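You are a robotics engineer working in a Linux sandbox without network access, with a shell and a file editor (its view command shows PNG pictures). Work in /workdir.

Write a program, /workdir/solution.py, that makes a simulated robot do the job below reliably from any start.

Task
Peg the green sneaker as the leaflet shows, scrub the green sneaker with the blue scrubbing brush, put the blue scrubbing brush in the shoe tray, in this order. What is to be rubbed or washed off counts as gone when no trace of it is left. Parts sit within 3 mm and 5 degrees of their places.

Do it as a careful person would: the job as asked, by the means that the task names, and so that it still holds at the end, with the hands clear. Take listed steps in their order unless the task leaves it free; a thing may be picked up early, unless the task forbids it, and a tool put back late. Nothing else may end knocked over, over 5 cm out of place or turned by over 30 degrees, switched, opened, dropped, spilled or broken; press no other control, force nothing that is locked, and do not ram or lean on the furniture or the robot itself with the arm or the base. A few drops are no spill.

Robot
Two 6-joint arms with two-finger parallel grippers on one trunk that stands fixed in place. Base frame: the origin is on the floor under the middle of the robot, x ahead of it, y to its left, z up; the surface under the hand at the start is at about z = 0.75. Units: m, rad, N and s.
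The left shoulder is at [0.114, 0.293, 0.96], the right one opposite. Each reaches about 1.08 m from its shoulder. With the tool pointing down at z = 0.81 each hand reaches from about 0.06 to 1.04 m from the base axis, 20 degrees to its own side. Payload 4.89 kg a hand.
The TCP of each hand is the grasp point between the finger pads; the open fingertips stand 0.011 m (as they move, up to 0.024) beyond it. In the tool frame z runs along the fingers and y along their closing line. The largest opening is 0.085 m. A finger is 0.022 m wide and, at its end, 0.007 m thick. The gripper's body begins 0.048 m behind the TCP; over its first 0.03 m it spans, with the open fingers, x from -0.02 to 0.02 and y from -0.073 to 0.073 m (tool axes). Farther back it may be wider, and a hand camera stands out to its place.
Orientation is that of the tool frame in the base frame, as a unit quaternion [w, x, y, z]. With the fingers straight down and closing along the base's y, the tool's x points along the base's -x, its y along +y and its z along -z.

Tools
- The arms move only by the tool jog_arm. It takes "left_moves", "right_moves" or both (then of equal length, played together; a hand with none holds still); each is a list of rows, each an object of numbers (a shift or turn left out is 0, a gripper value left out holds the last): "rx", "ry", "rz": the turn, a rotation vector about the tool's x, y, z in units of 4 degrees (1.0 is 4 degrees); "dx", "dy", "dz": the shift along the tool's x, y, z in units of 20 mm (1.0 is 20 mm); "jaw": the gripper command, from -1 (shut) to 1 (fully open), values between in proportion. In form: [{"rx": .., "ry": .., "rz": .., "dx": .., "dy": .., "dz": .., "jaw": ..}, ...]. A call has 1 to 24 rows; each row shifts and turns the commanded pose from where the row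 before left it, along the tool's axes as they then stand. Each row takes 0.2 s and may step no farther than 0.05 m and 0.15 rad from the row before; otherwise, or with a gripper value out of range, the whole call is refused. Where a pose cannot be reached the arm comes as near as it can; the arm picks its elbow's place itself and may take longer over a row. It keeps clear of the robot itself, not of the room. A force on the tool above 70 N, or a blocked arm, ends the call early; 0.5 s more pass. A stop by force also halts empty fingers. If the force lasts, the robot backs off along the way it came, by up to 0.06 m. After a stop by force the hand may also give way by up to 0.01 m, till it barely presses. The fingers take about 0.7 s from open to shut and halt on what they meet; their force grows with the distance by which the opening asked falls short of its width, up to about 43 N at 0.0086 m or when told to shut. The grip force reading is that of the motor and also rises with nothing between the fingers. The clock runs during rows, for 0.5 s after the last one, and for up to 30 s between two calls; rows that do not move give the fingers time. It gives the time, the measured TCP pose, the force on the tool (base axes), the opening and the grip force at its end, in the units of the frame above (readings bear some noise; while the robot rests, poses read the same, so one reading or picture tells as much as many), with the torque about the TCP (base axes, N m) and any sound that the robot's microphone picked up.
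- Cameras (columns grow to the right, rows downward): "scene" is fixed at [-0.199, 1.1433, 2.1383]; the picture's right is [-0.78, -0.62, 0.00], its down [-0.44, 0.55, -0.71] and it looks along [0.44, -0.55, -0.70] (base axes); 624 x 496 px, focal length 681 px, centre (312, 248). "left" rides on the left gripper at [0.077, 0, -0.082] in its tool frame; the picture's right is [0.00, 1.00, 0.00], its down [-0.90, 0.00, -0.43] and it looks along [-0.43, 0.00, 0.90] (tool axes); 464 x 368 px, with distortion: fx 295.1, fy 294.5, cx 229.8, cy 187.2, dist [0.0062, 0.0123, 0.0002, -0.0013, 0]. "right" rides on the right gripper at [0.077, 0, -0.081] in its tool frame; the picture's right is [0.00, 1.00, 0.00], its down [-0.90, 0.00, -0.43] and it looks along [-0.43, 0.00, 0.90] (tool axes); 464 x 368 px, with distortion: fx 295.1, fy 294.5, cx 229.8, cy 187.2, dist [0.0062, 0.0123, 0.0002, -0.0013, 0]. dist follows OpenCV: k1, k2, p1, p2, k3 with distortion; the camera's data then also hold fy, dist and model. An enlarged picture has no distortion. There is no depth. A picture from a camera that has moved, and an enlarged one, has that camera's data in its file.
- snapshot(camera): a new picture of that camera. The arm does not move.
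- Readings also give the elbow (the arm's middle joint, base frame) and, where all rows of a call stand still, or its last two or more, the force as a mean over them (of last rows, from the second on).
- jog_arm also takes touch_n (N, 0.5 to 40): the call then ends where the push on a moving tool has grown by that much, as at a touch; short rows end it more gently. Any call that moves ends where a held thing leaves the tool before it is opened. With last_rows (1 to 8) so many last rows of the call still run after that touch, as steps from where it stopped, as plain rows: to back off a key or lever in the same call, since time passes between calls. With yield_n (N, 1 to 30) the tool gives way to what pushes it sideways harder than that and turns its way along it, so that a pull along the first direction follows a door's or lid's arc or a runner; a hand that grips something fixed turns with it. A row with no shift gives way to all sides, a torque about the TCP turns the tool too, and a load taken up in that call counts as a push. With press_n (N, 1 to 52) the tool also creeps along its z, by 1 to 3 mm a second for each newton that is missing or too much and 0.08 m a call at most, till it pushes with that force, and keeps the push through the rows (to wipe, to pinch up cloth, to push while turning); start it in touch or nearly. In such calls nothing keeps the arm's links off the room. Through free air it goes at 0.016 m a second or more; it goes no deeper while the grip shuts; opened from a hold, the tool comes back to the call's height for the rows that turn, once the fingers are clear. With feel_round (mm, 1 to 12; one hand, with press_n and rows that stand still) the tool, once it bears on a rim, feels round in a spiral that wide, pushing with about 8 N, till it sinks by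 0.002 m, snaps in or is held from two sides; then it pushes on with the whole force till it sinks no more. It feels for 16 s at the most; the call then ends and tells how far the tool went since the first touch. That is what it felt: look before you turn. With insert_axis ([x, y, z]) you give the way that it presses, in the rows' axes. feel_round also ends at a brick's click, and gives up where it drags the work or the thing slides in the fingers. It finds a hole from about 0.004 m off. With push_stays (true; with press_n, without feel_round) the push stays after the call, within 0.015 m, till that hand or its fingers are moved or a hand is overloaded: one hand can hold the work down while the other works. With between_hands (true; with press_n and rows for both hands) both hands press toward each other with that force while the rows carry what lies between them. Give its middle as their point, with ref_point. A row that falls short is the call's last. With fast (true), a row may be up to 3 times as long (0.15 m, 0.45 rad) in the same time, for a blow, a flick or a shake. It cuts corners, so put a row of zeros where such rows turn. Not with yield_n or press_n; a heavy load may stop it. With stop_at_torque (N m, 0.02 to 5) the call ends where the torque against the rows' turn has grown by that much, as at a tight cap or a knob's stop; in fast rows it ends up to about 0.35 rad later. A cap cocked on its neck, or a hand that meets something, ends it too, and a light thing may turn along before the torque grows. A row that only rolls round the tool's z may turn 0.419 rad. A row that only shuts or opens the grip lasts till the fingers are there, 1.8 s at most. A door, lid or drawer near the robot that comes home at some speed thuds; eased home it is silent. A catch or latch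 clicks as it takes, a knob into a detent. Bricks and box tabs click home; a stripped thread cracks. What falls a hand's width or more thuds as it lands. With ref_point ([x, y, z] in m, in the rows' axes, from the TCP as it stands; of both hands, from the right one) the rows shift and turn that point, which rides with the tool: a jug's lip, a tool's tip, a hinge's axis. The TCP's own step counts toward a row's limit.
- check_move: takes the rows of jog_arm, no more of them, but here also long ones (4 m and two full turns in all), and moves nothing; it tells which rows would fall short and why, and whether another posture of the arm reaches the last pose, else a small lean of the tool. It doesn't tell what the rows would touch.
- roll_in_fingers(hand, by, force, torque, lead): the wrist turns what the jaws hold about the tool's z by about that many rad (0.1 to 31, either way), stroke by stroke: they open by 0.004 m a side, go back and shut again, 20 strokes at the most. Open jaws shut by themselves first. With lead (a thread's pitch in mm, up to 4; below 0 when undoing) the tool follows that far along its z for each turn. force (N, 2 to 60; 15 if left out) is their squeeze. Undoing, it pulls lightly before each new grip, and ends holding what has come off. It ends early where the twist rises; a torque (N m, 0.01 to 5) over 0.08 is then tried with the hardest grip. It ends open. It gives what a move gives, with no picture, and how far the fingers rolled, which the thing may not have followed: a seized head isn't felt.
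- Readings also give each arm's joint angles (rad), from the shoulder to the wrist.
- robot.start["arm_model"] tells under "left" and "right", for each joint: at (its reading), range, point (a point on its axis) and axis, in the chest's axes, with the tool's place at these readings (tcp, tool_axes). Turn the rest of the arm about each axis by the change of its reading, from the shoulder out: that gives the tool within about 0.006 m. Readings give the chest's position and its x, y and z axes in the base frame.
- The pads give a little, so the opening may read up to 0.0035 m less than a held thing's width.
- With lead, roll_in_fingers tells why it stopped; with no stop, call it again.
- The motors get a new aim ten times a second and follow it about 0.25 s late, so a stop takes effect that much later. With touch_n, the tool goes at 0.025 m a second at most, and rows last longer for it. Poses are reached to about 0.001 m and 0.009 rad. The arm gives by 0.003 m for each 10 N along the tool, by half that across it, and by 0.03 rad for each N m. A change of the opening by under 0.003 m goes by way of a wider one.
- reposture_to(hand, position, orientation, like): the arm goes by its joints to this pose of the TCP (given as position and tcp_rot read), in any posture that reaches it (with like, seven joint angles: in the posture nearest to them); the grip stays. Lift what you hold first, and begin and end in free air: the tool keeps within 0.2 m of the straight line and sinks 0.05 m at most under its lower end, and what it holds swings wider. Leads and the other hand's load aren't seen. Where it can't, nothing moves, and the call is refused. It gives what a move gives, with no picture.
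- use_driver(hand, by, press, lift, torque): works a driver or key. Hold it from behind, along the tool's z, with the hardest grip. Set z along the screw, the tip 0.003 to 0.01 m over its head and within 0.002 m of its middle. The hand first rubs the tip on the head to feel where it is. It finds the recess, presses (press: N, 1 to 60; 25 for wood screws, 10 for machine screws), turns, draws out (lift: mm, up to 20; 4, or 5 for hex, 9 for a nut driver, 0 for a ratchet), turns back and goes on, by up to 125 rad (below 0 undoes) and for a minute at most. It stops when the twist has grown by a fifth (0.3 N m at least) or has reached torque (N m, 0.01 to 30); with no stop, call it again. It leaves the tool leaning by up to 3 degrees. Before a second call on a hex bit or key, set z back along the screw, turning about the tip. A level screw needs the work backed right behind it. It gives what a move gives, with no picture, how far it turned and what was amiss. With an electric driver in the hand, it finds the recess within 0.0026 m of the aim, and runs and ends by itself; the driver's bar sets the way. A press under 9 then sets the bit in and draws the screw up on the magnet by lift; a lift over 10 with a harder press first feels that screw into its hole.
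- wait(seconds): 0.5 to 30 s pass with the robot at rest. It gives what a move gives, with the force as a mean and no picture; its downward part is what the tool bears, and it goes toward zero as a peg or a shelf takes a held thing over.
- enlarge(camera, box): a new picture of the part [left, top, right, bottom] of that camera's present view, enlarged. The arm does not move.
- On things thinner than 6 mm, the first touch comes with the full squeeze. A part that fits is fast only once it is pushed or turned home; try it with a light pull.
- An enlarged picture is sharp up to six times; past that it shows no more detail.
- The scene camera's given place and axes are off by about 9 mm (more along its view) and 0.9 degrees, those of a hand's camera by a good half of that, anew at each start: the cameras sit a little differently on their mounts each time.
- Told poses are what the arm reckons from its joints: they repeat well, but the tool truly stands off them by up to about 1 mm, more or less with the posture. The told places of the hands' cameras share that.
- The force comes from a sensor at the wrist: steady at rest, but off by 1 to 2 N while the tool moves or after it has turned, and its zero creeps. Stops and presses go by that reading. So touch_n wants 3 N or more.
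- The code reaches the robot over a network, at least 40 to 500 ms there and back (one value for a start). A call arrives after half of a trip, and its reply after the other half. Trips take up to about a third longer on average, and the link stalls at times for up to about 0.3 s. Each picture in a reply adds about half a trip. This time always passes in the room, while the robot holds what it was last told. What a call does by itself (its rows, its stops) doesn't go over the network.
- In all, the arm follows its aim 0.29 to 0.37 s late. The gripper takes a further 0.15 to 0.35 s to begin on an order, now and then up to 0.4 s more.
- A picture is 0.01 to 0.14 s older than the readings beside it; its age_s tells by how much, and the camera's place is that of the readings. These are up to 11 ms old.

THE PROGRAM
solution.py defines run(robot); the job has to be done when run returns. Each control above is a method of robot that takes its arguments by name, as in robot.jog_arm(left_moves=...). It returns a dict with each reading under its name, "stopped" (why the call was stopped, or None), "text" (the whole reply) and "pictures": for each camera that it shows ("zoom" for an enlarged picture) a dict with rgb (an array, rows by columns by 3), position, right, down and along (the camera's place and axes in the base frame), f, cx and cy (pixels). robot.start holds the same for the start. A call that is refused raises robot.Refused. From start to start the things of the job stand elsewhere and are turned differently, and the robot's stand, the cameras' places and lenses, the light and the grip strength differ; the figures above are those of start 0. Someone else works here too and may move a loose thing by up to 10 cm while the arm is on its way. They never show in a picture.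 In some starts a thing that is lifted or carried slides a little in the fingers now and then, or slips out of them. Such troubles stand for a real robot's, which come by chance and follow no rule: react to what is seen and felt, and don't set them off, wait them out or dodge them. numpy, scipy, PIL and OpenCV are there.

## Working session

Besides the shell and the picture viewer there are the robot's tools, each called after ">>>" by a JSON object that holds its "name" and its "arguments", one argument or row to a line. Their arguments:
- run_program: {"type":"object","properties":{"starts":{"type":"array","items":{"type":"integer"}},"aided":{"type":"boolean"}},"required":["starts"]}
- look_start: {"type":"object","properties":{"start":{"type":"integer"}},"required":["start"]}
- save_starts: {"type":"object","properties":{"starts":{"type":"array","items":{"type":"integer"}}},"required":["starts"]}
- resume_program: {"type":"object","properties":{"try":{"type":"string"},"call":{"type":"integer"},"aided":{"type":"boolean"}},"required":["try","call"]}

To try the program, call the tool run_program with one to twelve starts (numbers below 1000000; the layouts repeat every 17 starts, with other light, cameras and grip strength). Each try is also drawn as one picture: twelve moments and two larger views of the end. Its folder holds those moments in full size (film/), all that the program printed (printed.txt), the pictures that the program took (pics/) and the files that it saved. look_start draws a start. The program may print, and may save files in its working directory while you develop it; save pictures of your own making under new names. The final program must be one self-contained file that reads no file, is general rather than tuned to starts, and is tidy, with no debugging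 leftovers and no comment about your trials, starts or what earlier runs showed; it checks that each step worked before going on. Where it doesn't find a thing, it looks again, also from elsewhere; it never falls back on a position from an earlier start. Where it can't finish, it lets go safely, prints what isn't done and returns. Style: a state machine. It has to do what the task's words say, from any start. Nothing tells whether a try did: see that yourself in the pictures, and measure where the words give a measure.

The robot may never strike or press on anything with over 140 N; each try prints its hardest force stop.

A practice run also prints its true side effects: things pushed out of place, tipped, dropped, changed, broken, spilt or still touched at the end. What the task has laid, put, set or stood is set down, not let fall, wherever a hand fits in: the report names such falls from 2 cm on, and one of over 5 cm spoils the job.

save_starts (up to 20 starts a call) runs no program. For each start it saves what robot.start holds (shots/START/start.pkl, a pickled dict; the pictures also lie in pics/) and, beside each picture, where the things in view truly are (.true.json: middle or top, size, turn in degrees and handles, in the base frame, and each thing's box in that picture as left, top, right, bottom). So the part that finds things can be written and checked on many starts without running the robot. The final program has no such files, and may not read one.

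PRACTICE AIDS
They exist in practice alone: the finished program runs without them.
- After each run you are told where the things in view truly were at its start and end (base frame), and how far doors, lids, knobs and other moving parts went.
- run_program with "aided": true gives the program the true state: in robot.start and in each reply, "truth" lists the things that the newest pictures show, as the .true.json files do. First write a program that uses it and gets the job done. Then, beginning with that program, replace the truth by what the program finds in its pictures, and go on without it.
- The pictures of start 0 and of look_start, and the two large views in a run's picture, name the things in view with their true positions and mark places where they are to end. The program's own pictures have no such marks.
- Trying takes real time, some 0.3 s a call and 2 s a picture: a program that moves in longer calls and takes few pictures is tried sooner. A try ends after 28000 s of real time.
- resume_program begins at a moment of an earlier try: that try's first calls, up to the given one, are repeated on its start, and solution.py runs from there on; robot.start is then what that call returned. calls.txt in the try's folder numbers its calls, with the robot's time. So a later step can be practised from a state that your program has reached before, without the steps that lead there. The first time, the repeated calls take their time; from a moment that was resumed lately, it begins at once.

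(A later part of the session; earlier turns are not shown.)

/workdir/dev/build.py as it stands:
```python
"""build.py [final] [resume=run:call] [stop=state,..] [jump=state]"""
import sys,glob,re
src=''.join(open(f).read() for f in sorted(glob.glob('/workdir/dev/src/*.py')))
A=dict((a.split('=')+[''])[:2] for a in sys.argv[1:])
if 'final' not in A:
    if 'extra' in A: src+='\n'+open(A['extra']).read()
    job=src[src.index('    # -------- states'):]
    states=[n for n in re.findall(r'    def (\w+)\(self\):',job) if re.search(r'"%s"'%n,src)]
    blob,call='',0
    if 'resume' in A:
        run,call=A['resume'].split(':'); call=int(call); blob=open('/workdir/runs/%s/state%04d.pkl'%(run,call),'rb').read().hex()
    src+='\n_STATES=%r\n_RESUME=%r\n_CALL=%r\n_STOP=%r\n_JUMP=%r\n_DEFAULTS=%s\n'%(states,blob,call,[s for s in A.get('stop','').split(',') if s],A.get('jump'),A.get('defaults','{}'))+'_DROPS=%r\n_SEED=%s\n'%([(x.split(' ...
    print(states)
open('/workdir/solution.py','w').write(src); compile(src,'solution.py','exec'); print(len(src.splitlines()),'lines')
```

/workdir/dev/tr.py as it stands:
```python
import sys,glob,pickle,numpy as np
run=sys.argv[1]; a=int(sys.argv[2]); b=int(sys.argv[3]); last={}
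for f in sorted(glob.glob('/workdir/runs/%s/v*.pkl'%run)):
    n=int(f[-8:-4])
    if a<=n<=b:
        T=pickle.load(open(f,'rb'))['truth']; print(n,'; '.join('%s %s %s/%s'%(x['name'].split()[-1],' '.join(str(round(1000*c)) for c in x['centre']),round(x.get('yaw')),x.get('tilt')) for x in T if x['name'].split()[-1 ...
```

```bash
cd /workdir/dev; W=170 ./lg 036_start49 315 347 | grep -v "jog r"; echo; W=170 ./lg 036_start57 246 256
```

```text
 315 540.9 jog l 4 [786.1 504.2 844.5] F [0.6,-0.3,-1.0] M [0.04,0.06,-0.01] gap 0.0608 0.0 
 315 540.9 STATE check_tray
 316 542.8 jog l 6 [ 720.1 505.9 1066.7] F [0.0,0.0,-1.1] M [0.02,0.01,-0.02] gap 0.0608 0.0 
 317 542.8 fit TRAY (710.3 504.7 749.9 | yaw 0.3 tilt 0.1) q 0.87 d [ 0.1 -0.1 -0.1 -0. -0.1 -0. ]
 317 542.8 fit TRAY (710.3 504.7 749.9 | yaw 0.3 tilt 0.1) q 0.87 d [ 4.1 -0.1 -0.1 -0. -0.1 0.3]
 317 542.8 fit TRAY (757.4 504.9 749.9 | yaw -179.8 tilt 0.1) q 0.59 d [-7. -4.5 -0.1 -0. 0.1 3.2]
 317 542.8 fit TRAY (757.5 504.9 749.9 | yaw 0.2 tilt 0.1) q 0.59 d [-8.7 0.1 -0.1 0. -0.1 0.2]
 317 542.8 fit BRUSH_DOWN (708.3 502.8 750.3 | yaw -180.0 tilt 0.0) q 0.97 d [ 2.1 1.9 0.3 -0. 0. -0.2]
 317 542.8 fit BRUSH_DOWN (708.3 502.8 750.3 | yaw -180.0 tilt 0.0) q 0.97 d [-0.9 -1.1 0.3 -0. 0. 0. ]
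 317 542.8 fit BRUSH_DOWN (634.3 502.9 750.0 | yaw -0.2 tilt 0.0) q 0.65 d [-0.9 1.3 0. -0. -0. -3.2]
 317 542.8 STATE check_sneaker
 318 545.6 jog l 8 [ 683.8 167.9 1057.6] F [-0.5,0.5,-0.7] M [-0.05,-0.07,-0.01] gap 0.0608 0.1 
 319 545.6 fit SNEAKER (661.0 167.8 772.3 | yaw -90.1 tilt 0.1) q 0.97 d [ 0.2 -0. 0.3 -0.1 -0. -0. ]
 319 545.6 fit SNEAKER (661.0 167.8 772.3 | yaw -90.1 tilt 0.1) q 0.97 d [ 0.2 -0. 0.3 -0.1 -0. -0.1]
 319 545.6 fit CRADLE (665.6 165.3 750.3 | yaw -90.1 tilt 0.2) q 0.56 d [-0. -0.5 0.3 0.2 -0.1 0. ]
 319 545.6 fit CRADLE (665.6 165.3 750.3 | yaw -90.1 tilt 0.2) q 0.56 d [-4. 3.5 0.3 0.2 -0.1 -0.1]
 319 545.6 STATE take_sneaker
 320 547.9 jog l 1 1.0 [ 683.3 167.8 1058.4] F [-0.4,0.6,-0.5] M [-0.07,-0.04,-0.01] gap 0.0847 0.0 
 321 550.9 jog l 12 [617.2 95.8 947.5] F [-3.3,-3.0,0.9] M [0.45,-0.51,-0.03] gap 0.0847 0.0 
 322 550.9 fit SNEAKER (662.0 169.0 772.6 | yaw -90.1 tilt 0.3) q 0.94 d [-1.2 1. 0.4 -0.1 -0.1 -0. ]
 323 552.5 jog l 3 [617.3 96.1 897.8] F [-3.4,-3.1,1.4] M [0.44,-0.53,-0.05] gap 0.0847 0.1 
 324 555.7 jog l 13 {'touch_n': 5} [616.5 96.6 837.4] F [-0.3,0.0,0.2] M [0.01,-0.03,0.01] gap 0.0847 0.0 
 325 557.6 jog l 1 -1.0 [615.9 95. 841.1] F [-2.8,-3.1,5.9] M [0.23,-0.13,0.24] gap 0.0707 20.0 
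 325 557.6 STATE lay_sneaker
 326 558.7 jog l 2 [616.6 96.5 854.3] F [-0.1,0.5,-4.2] M [-0.39,0.02,-0.01] gap 0.0707 20.1 
 327 558.7 in_hand SNEAKER (662.0 163.6 781.7 | yaw -91.3 tilt 4.6) q 0.90 of 1 slid [ 2.8 0.7 -6.6 -3.5 -2. -0.9]
 328 560.0 jog l 2 [614.5 92.7 849.1] F [0.6,0.0,-4.1] M [-0.32,0.12,0.01] gap 0.0707 20.3 
 329 561.4 jog l 4 {'touch_n': 7} [614.5 92.6 841.8] F [-0.1,0.0,-2.9] M [-0.31,0.03,0.0] gap 0.0707 19.9 row 4 (left touch 
 330 562.9 jog l 1 1.0 [614.5 92.5 841.8] F [-0.3,-0.4,-0.3] M [0.06,-0.05,0.02] gap 0.0851 0.1 
 331 564.4 jog l 4 [615. 92.6 901.8] F [-0.2,0.1,-1.0] M [-0.02,-0.05,-0.02] gap 0.0851 0.1 
 331 564.4 STATE check_sneaker
 332 567.9 jog l 14 [ 686.4 163.3 1057.6] F [3.0,2.7,-2.1] M [-0.42,0.5,0.08] gap 0.0851 0.0 
 333 567.9 fit SNEAKER (663.4 168.9 772.5 | yaw -89.7 tilt 0.1) q 0.97 d [-4.8 -0.1 0.5 -0.1 -0. 0.3]
 333 567.9 fit SNEAKER (663.4 168.9 772.5 | yaw -89.7 tilt 0.1) q 0.97 d [-1.8 -0.1 0.5 -0.1 -0. 0.3]
 333 567.9 fit CRADLE (665.8 165.8 750.5 | yaw -90.1 tilt 0.2) q 0.56 d [-0.5 0.2 0.5 0.2 0. 0. ]
 333 567.9 fit CRADLE (665.8 165.8 750.5 | yaw -90.1 tilt 0.2) q 0.56 d [-0.5 -3.8 0.5 0.2 0. -0.1]
 333 567.9 STATE take_sneaker
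 334 569.6 jog l 1 1.0 [ 686.4 163.3 1057.7] F [3.1,3.3,-2.2] M [-0.48,0.53,0.1] gap 0.0851 0.0 
 335 572.7 jog l 12 [619. 97.5 947.1] F [0.4,0.1,0.0] M [-0.01,0.06,0.0] gap 0.0851 0.0 
 336 572.7 fit SNEAKER (664.0 169.9 772.8 | yaw -89.8 tilt 0.2) q 0.94 d [-1. 0.6 0.3 -0.1 -0.1 -0. ]
 337 574.2 jog l 3 [620.2 97.8 897.9] F [-0.1,0.2,0.1] M [-0.04,-0.01,-0.01] gap 0.0851 0.1 
 338 577.5 jog l 13 {'touch_n': 5} [620.3 98.2 837.8] F [-0.2,0.5,1.0] M [-0.04,0.03,0.0] gap 0.0851 0.0 
 339 579.5 jog l 1 -1.0 [618.5 96.7 841.2] F [-5.1,-3.2,7.4] M [0.22,0.06,0.26] gap 0.0711 19.8 
 339 579.5 STATE lay_sneaker
 340 580.6 jog l 2 [619.3 98.1 854.2] F [-0.3,0.1,-5.0] M [-0.32,-0.01,-0.02] gap 0.0711 19.8 
 341 580.6 in_hand SNEAKER (663.5 165.4 782.3 | yaw -91.2 tilt 4.4) q 0.86 of 1 slid [ 3. 0.8 -6.4 -4. -1.5 -1.4]
 342 582.0 jog l 2 [615.2 94. 848.6] F [-0.3,0.3,-4.4] M [-0.36,-0.02,0.0] gap 0.0711 19.9 
 343 583.3 jog l 4 {'touch_n': 7} [615.7 93.5 842.3] F [0.9,-0.7,-2.3] M [-0.26,0.1,0.01] gap 0.0711 19.7 row 4 (left touch 
 344 584.6 jog l 1 1.0 [615.7 93.8 842.4] F [0.2,-0.3,-0.3] M [0.06,0.02,0.0] gap 0.0847 0.0 
 345 586.3 jog l 5 [615.6 94.1 902.4] F [0.1,-0.6,-0.9] M [0.09,0.01,-0.02] gap 0.0847 0.0 
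 345 586.3 STATE check_sneaker
 346 589.8 jog l 14 [ 685.2 163.6 1057.8] F [3.3,2.8,-1.7] M [-0.42,0.56,0.08] gap 0.0847 0.1 
 347 589.8 fit SNEAKER (664.9 168.5 772.1 | yaw -89.2 tilt 0.1) q 0.97 d [-4. 1.1 0.1 -0.1 -0.1 0.9]
 347 589.8 fit SNEAKER (664.9 168.5 772.1 | yaw -89.2 tilt 0.1) q 0.97 d [-1. 1.1 0.1 -0.1 -0.1 0.8]
 347 589.8 fit CRADLE (665.6 165.8 750.0 | yaw -90.1 tilt 0.1) q 0.57 d [-0. -0.3 0. 0.1 -0. -0. ]
 347 589.8 fit CRADLE (665.6 165.8 750.0 | yaw -90.1 tilt 0.1) q 0.57 d [-4. -4.3 0. 0.1 -0. -0.1]
 347 589.8 STATE take_sneaker

 246 423.3 jog r 24 [ 514.8 -398.1 1033.4] F [2.9,-0.6,-1.2] M [0.12,-0.26,0.44] gap 0.0499 0.0 
 247 427.2 jog r 15 [ 479.4 -399.7 1080.3] F [0.7,-0.7,-1.2] M [0.05,-0.02,0.19] gap 0.0499 0.0 
 247 427.2 STATE scrub
 248 429.3 jog l 7 [ 574.3 -187.5 942.2] F [0.4,-1.3,-2.1] M [0.25,-0.11,0.05] gap 0.0467 38.0 
 249 430.4 jog l 1 [ 574.3 -187.4 940.9] F [0.5,-1.4,-1.8] M [0.26,-0.11,0.05] gap 0.0467 38.2 
 250 431.6 jog l 1 [ 574.3 -187.4 941. ] F [0.5,-1.4,-1.9] M [0.24,-0.11,0.05] gap 0.0467 38.3 
 250 431.6 SETBACK the left hand can't get where it has to
 251 432.9 jog r 1 [ 479.4 -399.7 1080.1] F [0.4,-0.3,-1.2] M [0.01,-0.07,0.18] gap 0.0499 0.0 
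 252 433.9 jog l 1 [ 574.3 -187.4 940.9] F [0.3,-1.3,-1.7] M [0.22,-0.11,0.03] gap 0.0467 38.1 
 252 433.9 STATE scrub
 253 435.0 jog l 2 [ 574.3 -187.4 940.9] F [0.9,-1.3,-2.1] M [0.25,-0.06,0.06] gap 0.0467 37.6 
 254 436.1 jog l 1 [ 574.3 -187.4 941. ] F [0.7,-1.6,-1.7] M [0.26,-0.08,0.06] gap 0.0467 37.2 
 255 437.1 jog l 1 [ 574.3 -187.4 940.9] F [0.5,-1.6,-1.9] M [0.28,-0.09,0.05] gap 0.0467 37.9 
 255 437.1 SETBACK the left hand can't get where it has to
 256 438.2 jog r 1 [ 479.4 -399.7 1080.1] F [0.3,-0.6,-1.1] M [0.04,-0.09,0.18] gap 0.0499 0.0 
```

```bash
cd /workdir/dev; W=170 ./lg 036_start57 76 135 | grep "in_hand\|fit\|STATE lay\|touch"; python tr.py 036_start57 76 135 sneaker | head -30
```

```text
 76 127.9 jog l 13 {'touch_n': 5} [717.8 255.3 819.7] F [-0.2,0.5,-0.4] M [-0.07,-0.05,0.01] gap 0.0851 0.1 
 77 130.1 STATE lay_sneaker
 79 131.4 in_hand SNEAKER (648.2 301.3 763.3 | yaw -2.4 tilt 3.8) q 0.84 of 1 slid [ 0.5 0.3 -5.4 -3.6 0.1 -0.4]
 81 133.4 in_hand SNEAKER (646.3 300.9 834.1 | yaw -1.8 tilt 0.8) q 0.82 of 1 slid [-1.1 0.2 -0. 0.2 0.9 0.2]
 83 138.3 in_hand SNEAKER (626.4 112.8 836.9 | yaw -89.5 tilt 0.5) q 0.83 of 1 slid [-0.6 -0.1 -0.1 -0.1 0.4 0.1]
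 85 140.9 in_hand SNEAKER (625.3 -37.1 831.9 | yaw -89.9 tilt 0.5) q 0.83 of 1 slid [-0.5 0.2 0.1 0.1 0.2 -0. ]
 87 143.1 in_hand SNEAKER (617.3 -38.0 791.0 | yaw -90.0 tilt 0.2) q 0.79 of 1 slid [-0.3 -0. -0. -0. 0.2 -0. ]
 89 146.3 jog l 4 {'touch_n': 7} [ 565.6 -109.7 842.7] F [0.1,0.2,-1.7] M [-0.24,0.11,-0.02] gap 0.0704 35.8 row 4 (left touch 
 93 153.5 fit SNEAKER (614.9 -37.7 772.0 | yaw -90.2 tilt 0.0) q 0.92 d [ 0.2 1.8 0. -0. -0. -0.2]
 93 153.5 fit SNEAKER (614.9 -37.7 772.0 | yaw -90.2 tilt 0.0) q 0.92 d [-2.8 1.8 0. -0. -0. -0.2]
 93 153.5 fit CRADLE (615.3 -36.1 750.2 | yaw -90.0 tilt 0.0) q 0.65 d [-0.1 0.1 0.2 0. -0. 0. ]
 93 153.5 fit CRADLE (615.3 -36.1 750.2 | yaw -90.0 tilt 0.0) q 0.65 d [-4.1 -3.9 0.2 0. -0. -0. ]
 96 158.7 fit SNEAKER (614.4 -37.8 771.9 | yaw -90.3 tilt 0.1) q 0.88 d [ 0. -0.6 -0.1 -0. -0. -0. ]
 98 163.9 jog l 13 {'touch_n': 5} [ 570.7 -108.4 838.3] F [0.0,0.4,1.3] M [-0.05,0.1,0.01] gap 0.0851 0.9 
 99 166.3 STATE lay_sneaker
 101 167.6 in_hand SNEAKER (615.8 -38.5 781.4 | yaw -90.8 tilt 3.1) q 0.86 of 1 slid [ 0.6 0.6 -5. -3. -0. -0.4]
 103 170.8 jog l 4 {'touch_n': 7} [ 564.7 -108.2 842. ] F [0.7,0.4,-1.7] M [-0.33,0.16,0.01] gap 0.0704 37.7 row 4 (left touch 
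 107 177.6 fit SNEAKER (613.9 -35.4 772.0 | yaw -90.4 tilt 0.0) q 0.91 d [-1.8 1.6 -0. -0. -0. -0.4]
 107 177.6 fit SNEAKER (613.9 -35.4 772.0 | yaw -90.4 tilt 0.0) q 0.91 d [-4.8 1.6 -0. -0. -0. -0.4]
 107 177.6 fit CRADLE (615.1 -36.2 750.3 | yaw -90.0 tilt 0.1) q 0.65 d [ 0.1 -0.2 0.3 0.1 0. -0. ]
 107 177.6 fit CRADLE (615.1 -36.2 750.3 | yaw -90.0 tilt 0.1) q 0.65 d [-3.9 -4.2 0.3 0.1 0. -0. ]
 110 182.8 fit SNEAKER (613.6 -35.4 771.8 | yaw -90.4 tilt 0.1) q 0.88 d [ 0. -0.3 -0.1 -0. -0. -0. ]
 112 188.2 jog l 13 {'touch_n': 5} [ 568.7 -106.1 837. ] F [0.0,0.0,1.4] M [0.0,0.07,0.01] gap 0.0851 0.3 
 113 190.5 STATE lay_sneaker
 115 191.8 in_hand SNEAKER (613.9 -37.4 781.6 | yaw -90.9 tilt 3.2) q 0.89 of 1 slid [ 1.6 -0.2 -6.4 -3.1 -0.9 -0.2]
 117 195.0 jog l 4 {'touch_n': 7} [ 563.6 -109.5 841.6] F [0.0,-0.2,-2.3] M [-0.28,0.09,0.0] gap 0.0704 36.6 row 4 (left touch 
 121 201.8 fit SNEAKER (612.8 -35.5 772.0 | yaw -90.4 tilt 0.0) q 0.91 d [-3. 1.3 0. 0. -0. -0.4]
 121 201.8 fit SNEAKER (612.8 -35.5 772.0 | yaw -90.4 tilt 0.0) q 0.91 d [-3. 1.3 0. 0. -0. -0.4]
 121 201.8 fit CRADLE (615.4 -36.3 750.4 | yaw -90.0 tilt 0.1) q 0.64 d [ 0.1 0.3 0.4 0.1 -0. 0. ]
 121 201.8 fit CRADLE (615.4 -36.3 750.4 | yaw -90.0 tilt 0.1) q 0.64 d [ 0.1 -3.7 0.4 0.1 -0. -0. ]
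 124 207.0 fit SNEAKER (612.3 -35.4 771.9 | yaw -90.5 tilt 0.0) q 0.88 d [-0.1 -0.5 -0.1 -0. -0. -0.1]
 126 212.2 jog l 13 {'touch_n': 5} [ 567.8 -104.9 837.5] F [-0.6,-0.1,0.9] M [0.0,-0.05,0.01] gap 0.0851 0.3 
 127 214.4 STATE lay_sneaker
 129 215.6 in_hand SNEAKER (612.6 -38.0 781.0 | yaw -90.4 tilt 3.3) q 0.87 of 1 slid [ 1.6 -0.1 -6.1 -3.1 -0.9 -0.2]
 131 218.8 jog l 4 {'touch_n': 7} [ 564.2 -110.1 841.8] F [-0.8,0.7,-1.1] M [-0.3,0.05,-0.01] gap 0.0707 36.9 row 4 (left touch 
 135 225.8 fit SNEAKER (613.5 -36.9 772.0 | yaw -90.4 tilt 0.0) q 0.90 d [-3. 1.3 0. 0. -0. -0.4]
 135 225.8 fit SNEAKER (613.5 -36.9 772.0 | yaw -90.4 tilt 0.0) q 0.90 d [-3. 1.3 0. 0. -0. -0.4]
 135 225.8 fit CRADLE (615.1 -36.1 750.3 | yaw -90.0 tilt 0.1) q 0.64 d [-0.2 -0.3 0.3 0.1 -0.1 -0. ]
 135 225.8 fit CRADLE (615.1 -36.1 750.3 | yaw -90.0 tilt 0.1) q 0.64 d [-0.2 -4.3 0.3 0.1 -0.1 -0. ]
79 sneaker 646 306 814 -2/92
81 sneaker 645 302 885 -2/89
83 sneaker 628 114 888 -89/89
85 sneaker 626 -36 882 -90/89
87 sneaker 618 -36 842 -90/89
93 sneaker 615 -37 822 -90/89
96 sneaker 615 -37 822 -90/89
101 sneaker 619 -36 832 -90/92
107 sneaker 614 -34 822 -90/89
110 sneaker 614 -34 822 -90/89
115 sneaker 618 -34 832 -91/92
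121 sneaker 613 -34 822 -90/89
124 sneaker 613 -34 822 -90/89
129 sneaker 616 -34 832 -90/92
135 sneaker 614 -36 822 -90/89
```

```bash
cd /workdir/dev; wc -l src/*.py hook.py build.py; cat src/a_head.py src/b_shapes.py
```

```text
  103 src/a_head.py
  137 src/b_shapes.py
  252 src/c_vision.py
  189 src/d_hand.py
  597 src/e_job.py
  108 hook.py
   14 build.py
 1400 total
"""Peg the green sneaker in its cradle, scrub it, and lay the brush in the shoe tray.

Lengths are in millimetres and angles in degrees; a pose is a 4 x 4 matrix in the base frame.
Things are found by fitting their outlines to the pictures of the two hand cameras.
"""
import contextlib
import itertools
from collections import Counter, namedtuple

import cv2
import numpy as np
from numpy.linalg import inv, norm
from scipy.optimize import least_squares
from scipy.spatial.transform import Rotation

TABLE = 750.0


# ---------------------------------------------------------------- poses

def frame(rotation, position):
    pose = np.eye(4)
    pose[:3, :3], pose[:3, 3] = rotation, position
    return pose


def shift(x=0.0, y=0.0, z=0.0):
    return frame(np.eye(3), (x, y, z))


def twist(step):
    """The pose of a shift step[:3] and a rotation vector step[3:]."""
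    return frame(Rotation.from_rotvec(step[3:], degrees=True).as_matrix(), step[:3])


def untwist(pose):
    return np.r_[pose[:3, 3], Rotation.from_matrix(pose[:3, :3]).as_rotvec(degrees=True)]


def turn(x=0.0, y=0.0, z=0.0):
    return twist(np.array([0, 0, 0, x, y, z], float))


def down(heading=0.0, lean=0.0, roll=0.0):
    """Fingers down and closing across the heading; a lean brings the wrist back."""
    return turn(z=heading) @ turn(x=roll) @ turn(y=180 - lean)


def spot(pose):
    return shift(*pose[:3, 3])


def level(pose, z):
    return shift(*pose[:2, 3], z) @ turn(z=yaw_of(pose))


def unrolled(pose, height):
    """The pose of a rod, whose axis lies at a height over its origin, with its roll taken out."""
    pitch = -np.degrees(np.arcsin(pose[2, 0]))
    return spot(pose @ shift(z=height)) @ turn(z=yaw_of(pose)) @ turn(y=pitch) @ shift(z=-height)


def yaw_of(pose):
    return np.degrees(np.arctan2(pose[1, 0], pose[0, 0]))


def tilt_of(pose):
    return np.degrees(np.arccos(np.clip(pose[2, 2], -1, 1)))


def wrap(angle, middle=0.0, period=360.0):
    return (angle - middle + period / 2) % period + middle - period / 2


def apply(pose, points):
    return np.asarray(points, float) @ pose[:3, :3].T + pose[:3, 3]


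def apart(a, b):
    """The level distance between two poses."""
    return norm(a[:2, 3] - b[:2, 3])


def close_to(a, b, distance, angle, period=360.0):
    return apart(a, b) < distance and abs(wrap(yaw_of(a) - yaw_of(b), 0, period)) < angle


def resample(path, step):
    """The rows of a path, with more between them wherever they lie over a step apart."""
    path = np.asarray(path, float)
    pieces = [np.linspace(a, b, int(norm(b - a) / step) + 1, endpoint=False) for a, b in zip(path, path[1:])]
    return np.concatenate([*pieces, path[-1:]])


def box(x, y, z):
    return np.array(list(itertools.product(x, y, z)), float)


def ring(x, y, z, radius, count=16):
    angle = np.linspace(0, 2 * np.pi, count + 1)
    return np.c_[x + radius * np.cos(angle), y + radius * np.sin(angle), np.full(count + 1, z)]


# ---------------------------------------------------------------- what the things look like

# A tint weighs the square roots of red, green and blue so that an edge of the thing reads about 1.
GREEN, RED, BLUE = (-8, 8, 0), (5, -5, 0), (-4, 0, 4)
YELLOW, PALE_BLUE = (1.5, 3, -4.5), (-2, 0, 5)
LIGHT, DARK = (2, 2, 2), (-2.5, -1.5, -0.5)

# lines: edges on the surface, with the tint on their left as seen from above;
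# bodies: convex parts whose outline shows; probes: pairs of points, the first richer in the tint;
# base: the height at which it lies; cell, yaws: the search's grid; step: the edges' sampling;
# need: the share of edges that must be found; plain: points of one colour; slack: how far a fit may
# leave its start, as shifts and turns in the thing's axes. A thing's origin is under its middle.
Shape = namedtuple("Shape", "lines bodies probes base cell yaws step need plain slack",
                   defaults=[None, (30, 30, 1, 0.3, 0.3, 15)])


def dot_probes(x, y, z, radius, tint):
    return [((x, y, z), tuple(point), tint) for point in ring(x, y, z, radius, 4)[:4]]


def side_probes(lines, margin, step):
    probes = []
    for line, tint in lines:
        path = resample(line, step)
        for a, b in zip(path, path[1:]):
            middle = np.r_[(a + b)[:2] / 2, 10 * np.round((a + b)[2] / 20)]
            left = np.cross((0, 0, 1), b - a) * margin / norm((b - a)[:2])
            probes.append((middle + left, middle - left, tint))
    return probes


def rim_lines(length, width, z):
    """The straight parts of a tray's outer edge."""
    x, y = length / 2, width / 2
    return [(np.array(line) * (side, side, 1), LIGHT) for side in (1, -1)
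            for line in ([(18 - x, -y, z), (x - 18, -y, z)], [(x, 18 - y, z), (x, y - 18, z)])]


# The cradle: x runs from heel to toe, y away from the fence.
SOCKETS = {"heel": (-163.0, -22.8), "toe": (163.7, -55.0), "lace": (4.4, 44.8)}
SOCKET_TOP = 23.0
FENCE = box((-133.7, 133.7), (-99.7, -90.5), (4.5, 59))
CRADLE = Shape(
    lines=rim_lines(390.3, 230.7, 22.3) + [(ring(x, y, SOCKET_TOP, 5.8), DARK) for x, y in SOCKETS.values()] * 2,
    bodies=[(FENCE, BLUE)],
    probes=[((x, -96, 55), (x, -96 + side, 55), BLUE) for x in (-125, -60, 60, 125) for side in (-45, 45)]
    + [((x, -96, 55), (1.3 * x, -96, 55), BLUE) for x in (-128, 128, -122, 122)]
    + side_probes(rim_lines(390, 230, 20), 7, 70),
    base=TABLE, cell=4, yaws=np.arange(-180, 180, 3), step=4, need=0.52)

# A bar lies along x and has a hole near each end.
BAR = Shape(
    lines=[(ring(x, 0, 18.4, 3.5), DARK) for x in (-55, 55)] * 4,
    bodies=[(box((-83, 83), (-15, 15), (0, 18)), DARK)],
    probes=[probe for x in (-55, 55) for probe in dot_probes(x, 0, 18, 9, DARK)] * 2
    + [((x, 0, 18), (x, side, 18), DARK) for x in (-70, -20, 20, 70) for side in (-24, 24)],
    base=TABLE + 4, cell=1.5, yaws=np.arange(0, 180, 2), step=6, need=0.6,
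    plain=box((-75, -68, *range(-42, 43, 7), 68, 75), (-9, 0, 9), (18,)),
    slack=(30, 30, 4, 0.3, 0.3, 15))
BAR_ON_EDGE = Shape(
    lines=[], bodies=[(box((-83, 83), (-9, 9), (0, 30)), DARK)],
    probes=[((x, 0, 30), (x, side, 30), DARK) for x in range(-72, 73, 36) for side in (-26, 26)]
    + [((x, 0, 30), (1.3 * x, 0, 30), DARK) for x in (-76, 76)] * 2,
    base=TABLE + 4, cell=2.5, yaws=np.arange(0, 180, 3), step=4, need=0.75,
    plain=box(range(-66, 67, 6), (0,), (30,)))

# A peg's frame is at its shoulder, over the pin.
PEG_BODY = np.concatenate([ring(0, 0, z, radius, 24) for z, radius in ((1, 10.8), (67.5, 10.8), (70.5, 9))])
PEG = Shape(
    lines=[], bodies=[(PEG_BODY, YELLOW)],
    probes=[((0, 0, z), tuple(point), YELLOW) for z in (5, 35, 65) for point in ring(0, 0, z, 22, 4)[:4]]
    + [((0, 0, 65), (0, 0, 110), YELLOW), ((0, 0, 5), (0, 0, -45), YELLOW)] * 2,
    base=TABLE + 26, cell=3, yaws=[0], step=3, need=0.85)

PEG_LYING_DOWN = shift(35, 0, 11) @ turn(y=-90)   # its pin points along x
LYING_PEG = Shape(
    lines=[], bodies=[(apply(PEG_LYING_DOWN, PEG_BODY), YELLOW)],
    probes=[((x, 0, 20), (x, side, 20), YELLOW) for x in (-25, 0, 25) for side in (-19, 19)]
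    + [((x, 0, 20), (1.6 * x, 0, 20), YELLOW) for x in (-28, 28)],
    base=TABLE + 2, cell=3, yaws=np.arange(0, 180, 10), step=3, need=0.6)

# The sneaker lies on its side: x runs to the toe, y from the sole to the collar.
SNEAKER_LINES = [
    ([(129.3, -62.7, 88), (119.3, -65.3, 95), (104.3, -68.7, 102), (79.3, -72.9, 107.5), (50, -75.3, 109),
      (19, -75.3, 104), (-21, -75.3, 92), (-61, -75.3, 84), (-101, -75.3, 80), (-121, -75.3, 74.5),
      (-136, -75.3, 66)], RED),
    ([(-139, -52, 61), (-121, -52.3, 72), (-101, -52.2, 77), (-51, -52.1, 83)], GREEN),
    ([(-54.7, -45.5, 84.5), (-88.2, -20.7, 82), (-100.7, -13.9, 80.5), (-120.7, -4.9, 73.5),
      (-136.7, -2.8, 61.5)], GREEN),
    ([(-136, 12, 58), (-121, 12.5, 71), (-101, 10.6, 79), (-75.7, 10.9, 84), (-45.7, 17.5, 85),
      (-28.7, 13.6, 83.5), (-0.7, -3.6, 89), (17.6, -16.2, 95.5), (25.2, -25.5, 99.5), (21.4, -49.5, 101)], GREEN),
    ([(25, -52.5, 102), (59, -52.4, 106), (84.3, -48.9, 103.5), (104.3, -45.8, 98.5), (119.3, -42.4, 91)], GREEN),
    ([(-61.8, 77.5, 89), (-63.2, 68.9, 89.5), (-85.9, 62, 87.5), (-106.1, 52.4, 80.5)], GREEN)]
SNEAKER_OUTLINE = [(x, y, 65) for x, y in ((-146, -78), (-139, 57), (-45, 82), (-22, 73), (-22, 45), (35, 7),
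                                           (142, -32), (148, -60), (70, -82), (-146, -78))]
SNEAKER = Shape(
    lines=SNEAKER_LINES, bodies=[],
    probes=side_probes(SNEAKER_LINES[1:], 7, 35)
    + [((x, y, 80), (-40, -8, 80), GREEN) for x, y in ((-50, 35), (-55, 60), (-75, 50))],
    base=TABLE + 4, cell=3, yaws=np.arange(-180, 180, 3), step=3, need=0.55)
# Lines over its panels, clear of the scuffs, on which suds show; each with a line of the same colour
# that they don't reach, and by how much the two may differ when the panel is clean.
BARE_GREEN, BARE_CREAM = [(-74, 32, 86), (-58, 50, 89)], [(-105, 0, 79), (-80, 2, 84)]
PANELS = {
    "forefoot": ([(29, -36, 102), (60, -41, 104), (90, -40, 100), (26, -47, 102), (55, -48, 105), (80, -46, 103),
                  (105, -42, 97), (126, -36, 86), (126, -30, 84), (119, -25, 86), (70, -24, 98), (38, -19, 98)],
                 BARE_GREEN, 0.09),
    "side": ([(-66, -22, 86), (-52, -15, 88), (-49, -2, 88), (-38, -1, 89)], BARE_CREAM, 0.02),
    "heel": ([(-100, -46, 78), (-120, -46, 73), (-134, -47, 65), (-115, -41, 75), (-76, -41, 83), (-92, -31, 81),
              (-120, -30, 74), (-135, -30, 65), (-134, -21, 66), (-105, -23, 79)], BARE_GREEN, 0.09),
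    "groove": ([(-54, -49.5, 83), (-100, -49.5, 77), (-120, -49.5, 72), (-132, -49, 65)], BARE_GREEN, 0.09),
    "collar": ([(-104, 16, 78), (-118, 16, 73), (-128, 17, 65), (-127, 31, 66), (-112, 43, 77), (-84, 42, 86),
                (-84, 36, 86), (-112, 36, 77), (-122, 28, 71), (-115, 20, 75), (-82, 23, 84)], BARE_GREEN, 0.09)}

# The brush lies with its bristles up or down; x runs from the head to the tail.
BRUSH_SIDE = np.array([(-117.5, 0, 8), (-113, 12, 8), (-99, 22, 7), (-79, 24.5, 5), (-60, 20.3, 4), (-45, 11.3, 5),
                       (-20, 8.3, 6), (10, 9.6, 6), (40, 11, 6), (90, 7.6, 6), (112.5, 7.5, 6), (118, 0, 7)])
BRUSH_HEAD = -79.0
FLIP = shift(z=30) @ turn(x=180)


def brush_shape(side, tint, need):
    lines = [(side[::-1], tint), (side * (1, -1, 1), tint)]
    height = 10 * round(side[6, 2] / 10)
    probes = [((x, 0, height), (x, y, height), BLUE) for x in (-25, 15, 55) for y in (-20, 20)]
    return Shape(lines=lines, bodies=[], probes=probes + side_probes(lines, 6, 35),
                 base=TABLE, cell=3, yaws=np.arange(-180, 180, 3), step=3, need=need)


BRUSH_UP = brush_shape(BRUSH_SIDE, PALE_BLUE, 0.68)
BRUSH_DOWN = brush_shape(np.c_[BRUSH_SIDE[:, :2], (29, 28, 27, 25, 23) + (24,) * 7], (-6, 0, 6), 0.6)

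TRAY = Shape(
    lines=rim_lines(341, 211, 12.5), bodies=[], probes=side_probes(rim_lines(341, 211, 12.5), 8, 45),
    base=TABLE, cell=4, yaws=np.arange(0, 180, 3), step=6, need=0.55)
```

```bash
cd /workdir/dev; cat src/c_vision.py
```

```text
# ---------------------------------------------------------------- seeing

ASKEW = (30, 30, 15, 20, 15, 15)   # the slack of a fit to a thing that has fallen


def camera_pose(picture):
    axes = np.column_stack([picture[key] for key in ("right", "down", "along")])
    return frame(Rotation.from_matrix(axes).as_matrix(), 1000 * np.asarray(picture["position"]))


def finger_outlines(gap):
    """Convex bodies in the tool frame that cover the fingers and their links."""
    half = gap / 2
    tip = np.interp(gap, (0, 45, 85), (24, 21, 10))
    finger = np.r_[box((-12, 12), (half - 1, half + 9), (tip,)),
                   box((-14, 14), (half - 1, half + 20), (tip - 42,))]
    links = np.r_[box((-16, 16), (half - 1, half + 34), (tip - 42,)), box((-21, 21), (0, 70), (-55,))]
    return [body * (1, side, 1) for body in (finger, links) for side in (1, -1)]


class View:
    """One picture of a hand camera, with what the fingers hide marked as unseen."""

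    def __init__(self, picture, correction, mount, gap):
        self.told = camera_pose(picture)
        self.pose = self.told @ correction
        self.tool = self.told @ inv(mount)
        self.rgb = picture["rgb"]
        self.matrix = np.array([[picture["f"], 0, picture["cx"] - 0.5],
                                [0, picture.get("fy", picture["f"]), picture["cy"] - 0.5], [0, 0, 1]])
        self.dist = np.asarray(picture.get("dist", np.zeros(5)), float)
        self.free = np.full(self.rgb.shape[:2], 255, np.uint8)
        for body in finger_outlines(gap):
            pixels = self.project(apply(self.tool, body))
            cv2.fillConvexPoly(self.free, cv2.convexHull(pixels.astype(np.int32)), 0)
        self.image = cv2.GaussianBlur(np.sqrt(self.rgb.astype(np.float32) / 255), (0, 0), 0.7)
        self.image[self.free == 0] = np.nan

    def depth(self, points):
        return np.maximum((points - self.pose[:3, 3]) @ self.pose[:3, 2], 5.0)

    def project(self, points):
        flat = (points - self.pose[:3, 3]) @ self.pose[:3, :2] / self.depth(points)[..., None]
        x, y = flat[..., 0], flat[..., 1]
        k1, k2, p1, p2 = self.dist[:4]
        r = np.minimum(x * x + y * y, 1.5)
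        gain = 1 + k1 * r + k2 * r * r
        flat = np.stack([x * gain + 2 * p1 * x * y + p2 * (r + 2 * x * x),
                         y * gain + 2 * p2 * x * y + p1 * (r + 2 * y * y)], -1)
        return flat * np.diag(self.matrix)[:2] + self.matrix[:2, 2]

    def sample(self, pixels):
        """Colours at a 2-D array of pixels; NaN where nothing is seen."""
        return cv2.remap(self.image, pixels.astype(np.float32), None, cv2.INTER_LINEAR,
                         borderValue=(np.nan,) * 3)

    def colours(self, pose, points):
        return self.sample(self.project(apply(pose, points))[None])[0]


def calibrate(views):
    """The camera's true pose on its mount, from the features that pairs of views share."""
    sift = cv2.SIFT_create(contrastThreshold=0.015, enable_precise_upscale=True)
    rays, marks = [], []
    for view in views:
        grey = cv2.createCLAHE(2.0, (4, 4)).apply(cv2.cvtColor(view.rgb, cv2.COLOR_RGB2GRAY))
        keys, mark = sift.detectAndCompute(grey, cv2.erode(view.free, np.ones((15, 15))))
        flat = cv2.undistortPoints(np.array([[key.pt] for key in keys]), view.matrix, view.dist)
        rays.append(np.c_[flat[:, 0], np.ones(len(keys))])
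        marks.append(np.sqrt(mark / mark.sum(1, keepdims=True)))
    pairs = []
    for i, j in itertools.combinations(range(len(views)), 2):
        gap = np.sqrt(np.maximum(2 - 2 * marks[i] @ marks[j].T, 0))
        best, (first, second) = gap.argmin(1), np.sort(gap, 1)[:, :2].T
        good = np.flatnonzero((first < 0.8 * second) & (gap.argmin(0)[best] == np.arange(len(best))))
        pairs += [np.r_[i, j, rays[i][k], rays[j][best[k]]] for k in good]
    pairs = np.array(pairs)
    told = np.array([view.told for view in views])

    def misses(step, pairs):
        """By how many pixels each pair of rays fails to meet, and how far off it does."""
        one, two = (told @ twist(step))[pairs[:, :2].astype(int).T]
        a = np.einsum("nij,nj->ni", one[:, :3, :3], pairs[:, 2:5] / norm(pairs[:, 2:5], axis=1)[:, None])
        b = np.einsum("nij,nj->ni", two[:, :3, :3], pairs[:, 5:8] / norm(pairs[:, 5:8], axis=1)[:, None])
        base, normal = two[:, :3, 3] - one[:, :3, 3], np.cross(a, b)
        spread = np.hypot(norm(np.cross(base, a), axis=1), norm(np.cross(base, b), axis=1))
        reach = (np.cross(base, b) * normal).sum(1) / ((normal ** 2).sum(1) + 1e-12)
        return views[0].matrix[0, 0] * (base * normal).sum(1) / (spread + 1e-9), reach

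    step = np.zeros(6)
    for limit, scale in ((15, 3), (4, 1), (1.5, 0.4)):
        miss, reach = misses(step, pairs)
        kept = pairs[(abs(miss) < limit) & (reach > 150) & (reach < 650)]
        _, group, size = np.unique(kept[:, :2] @ (100, 1), return_inverse=True, return_counts=True)
        weight = np.sqrt(np.minimum(1, 60 / size[group]))
        step = least_squares(
            lambda s: np.r_[weight * np.arcsinh(misses(s, kept)[0] / scale), s / (8, 8, 8, 1, 1, 1)], step).x
    return twist(step), len(kept)


def edge_samples(view, shape, pose):
    """Points on the shape's edges, the picture's directions across them, and their tints."""
    paths = [(resample(line, shape.step), tint) for line, tint in shape.lines]
    for body, tint in shape.bodies:
        hull = cv2.convexHull(view.project(apply(pose, body)).astype(np.float32),
                              clockwise=True, returnPoints=False)[:, 0]
        paths.append((resample(body[np.r_[hull, hull[0]]], shape.step), tint))
    points = np.concatenate([(path[1:] + path[:-1]) / 2 for path, _ in paths])
    along = np.concatenate([np.diff(view.project(apply(pose, path)), axis=0) for path, _ in paths])
    tints = np.concatenate([np.tile(tint, (len(path) - 1, 1)) for path, tint in paths])
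    return points, along[:, ::-1] * (1, -1) / (norm(along, axis=1)[:, None] + 1e-9), tints


def find_edges(view, shape, pose, reach):
    """For each sample in view: its point, normal, edge pixel, edge strength and pixels per mm."""
    points, normals, tints = edge_samples(view, shape, pose)
    pixels = view.project(apply(pose, points))
    scale = view.matrix[0, 0] / view.depth(apply(pose, points))
    span = np.maximum(reach * scale, 2.0)[:, None]
    width = np.maximum(0.7 * scale, 1.5)[:, None]
    offsets = span * np.linspace(-1, 1, 41)
    before, after = (view.sample(pixels[:, None] + (offsets + side)[..., None] * normals[:, None])
                     for side in (-width, width))
    rise = np.einsum("nmc,nc->nm", after - before, tints)
    seen = np.isfinite(rise[:, 20])
    rise = np.fmax(rise, 0)
    near = (rise * np.exp(-0.7 * (offsets / span) ** 2)).argmax(1)
    peak = np.where(abs(np.arange(41) - near[:, None]) <= 1.5 * width / span * 20, rise, 0)
    strength = peak.max(1)
    peak = np.maximum(peak - 0.75 * strength[:, None], 0) + 1e-12
    found = pixels + normals * ((peak * offsets).sum(1) / peak.sum(1))[:, None]
    return [column[seen] for column in (points, normals, found, strength, scale)]


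def fit(views, shape, start, slack=None, reach=6.0, in_view=0.4, pivot=shift()):
    """Refine a pose on the edges. Returns it and the share of edges that bear it out."""
    def moved(step):
        return start @ pivot @ twist(step) @ inv(pivot)

    def errors(step, edges):
        pose = moved(step)
        return np.concatenate([((view.project(apply(pose, points)) - found) * normals).sum(1)
                               / np.maximum(0.5 * scale, 0.7)
                               for view, (points, normals, found, _, scale) in zip(views, edges)])

    step = np.zeros(6)
    for span in np.geomspace(reach, 2.0, 8):
        edges = [find_edges(view, shape, moved(step), span) for view in views]
        strength = np.concatenate([edge[3] for edge in edges])
        if len(strength) < 12:
            return start, 0.0
        for _ in range(3):
            error = errors(step, edges)
            slope = np.column_stack([errors(step + nudge, edges) - error for nudge in 0.01 * np.eye(6)]) / 0.01
            weight = np.clip(2 * strength - 0.3, 0, 1) / (1 + (error / (0.5 * span)) ** 2) ** 2
            prior = 4 / np.square(slack or shape.slack)
            step = step - np.linalg.solve(slope.T @ (weight[:, None] * slope) + np.diag(prior),
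                                          slope.T @ (weight * error) + prior * step)
    pose = moved(step)
    total = sum(len(edge_samples(view, shape, pose)[0]) for view in views)
    borne = (strength > 0.25) & (abs(errors(step, edges)) < 2.0)
    return pose, borne.sum() / max(len(borne), in_view * total)


def search(view, shape, centre, span):
    """Rough poses, best first, at which the shape's probes respond within span of a place."""
    cell = shape.cell
    places = np.array([probe[:2] for probe in shape.probes], float)
    size = 2 * int(span / cell) + 1
    rim = int(norm(places[..., :2], axis=2).max() / cell) + 2
    axis = cell * (np.arange(size + 2 * rim) - size // 2 - rim)
    layers = {}

    def layer(place, tint):
        key = (round(place[2]), tint)
        if key not in layers:
            grid = np.stack(np.meshgrid(axis, axis, [place[2]], indexing="ij"), -1)[:, :, 0]
            layers[key] = view.sample(view.project(grid + (*centre[:2, 3], shape.base))) @ np.float32(tint)
        i, j = rim + np.round(place[:2] / cell).astype(int)
        return layers[key][i:i + size, j:j + size]

    best, best_yaw = np.zeros((2, size, size), np.float32)
    for yaw in shape.yaws:
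        score = sum(np.minimum(np.fmax(layer(inner, probe[2]) - layer(outer, probe[2]), 0), 0.7)
                    for (inner, outer), probe in zip(apply(turn(z=yaw), places), shape.probes))
        best_yaw[score > best] = yaw
        best = np.maximum(best, score)
    best = cv2.GaussianBlur(best, (0, 0), 0.7)
    around = cv2.dilate(best, np.ones((2 * int(8 / cell) + 1,) * 2))
    peaks = np.argwhere((best == around) & (best > 0.25 * len(places)))
    for i, j in sorted(peaks.tolist(), key=lambda peak: -best[tuple(peak)]):
        pose = shift(*centre[:2, 3] + axis[[rim + i, rim + j]], shape.base) @ turn(z=best_yaw[i, j])
        if is_plain(view, shape, pose):
            yield pose


def is_plain(view, shape, pose):
    """Whether the part of a thing that has no marks shows none."""
    if shape.plain is None:
        return True
    colours = view.colours(pose, shape.plain)
    colours = colours[np.isfinite(colours[:, 0])]
    return len(colours) > 10 and np.percentile(abs(colours - np.median(colours, 0)).max(1), 85) < 0.06


def detect(view, shape, centre, span, count=4):
    """The poses of all things of a shape that the view shows near a place, best first."""
    found = []
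    roughs = [level(centre, shape.base), *itertools.islice(search(view, shape, centre, span), count)]
    fits = [fit([view], shape, rough, reach=shape.cell + 5, in_view=0.8) for rough in roughs]
    for pose, share in sorted(fits, key=lambda entry: -entry[1]):
        if share >= shape.need and is_plain(view, shape, pose) and all(apart(pose, other) > 20 for other in found):
            found.append(pose)
    return found


def detect_askew(view, shapes, centre, span):
    """Shapes and rough poses of things that may lie propped on others, best first."""
    found = []
    for shape, lift in itertools.product(shapes, (0, 10, 20, 32)):
        for rough in itertools.islice(search(view, shape._replace(base=shape.base + lift), centre, span), 3):
            pose, share = fit([view], shape, rough, ASKEW, shape.cell + 6, 0.8)
            if share >= 0.75 * shape.need and is_plain(view, shape, pose):
                found.append((share, shape, pose))
    return [entry[1:] for entry in sorted(found, key=lambda entry: -entry[0])]


def pin_contrast(views, peg):
    """How much the place of a lying peg's pin differs from what is beside it."""
    pin, beside = (box((41, 45, 49), y, (13,)) for y in ((-3, -1.5, 0, 1.5, 3), (-12, -10, 10, 12)))
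    return np.nansum([abs(view.colours(peg, pin) - np.median(view.colours(peg, beside), 0)).mean()
                      for view in views])


def bristles_up(views, brush):
    """Whether the brush's head shows white rather than the blue of its handle."""
    head, handle = (np.nanmedian([view.colours(brush, box(x, (-3, 0, 3), (12,))) @ BLUE for view in views])
                    for x in (range(-95, -62, 4), range(-20, 60, 10)))
    return head < 0.6 * handle


def suds_left(views, sneaker):
    """For each panel, how bluish it is at its worst, as a share of its limit; a glint shows in one view only."""
    def blueness(line):
        colours = np.array([view.colours(sneaker, resample(line, 0.5)) for view in views])
        blue = np.fmin.reduce(colours[..., 2] / colours[..., 1])
        return np.convolve(blue[np.isfinite(blue)], np.full(10, 0.1), "valid")

    return {name: (blueness(line).max() - np.median(blueness(bare))) / limit
            for name, (line, bare, limit) in PANELS.items()}
```

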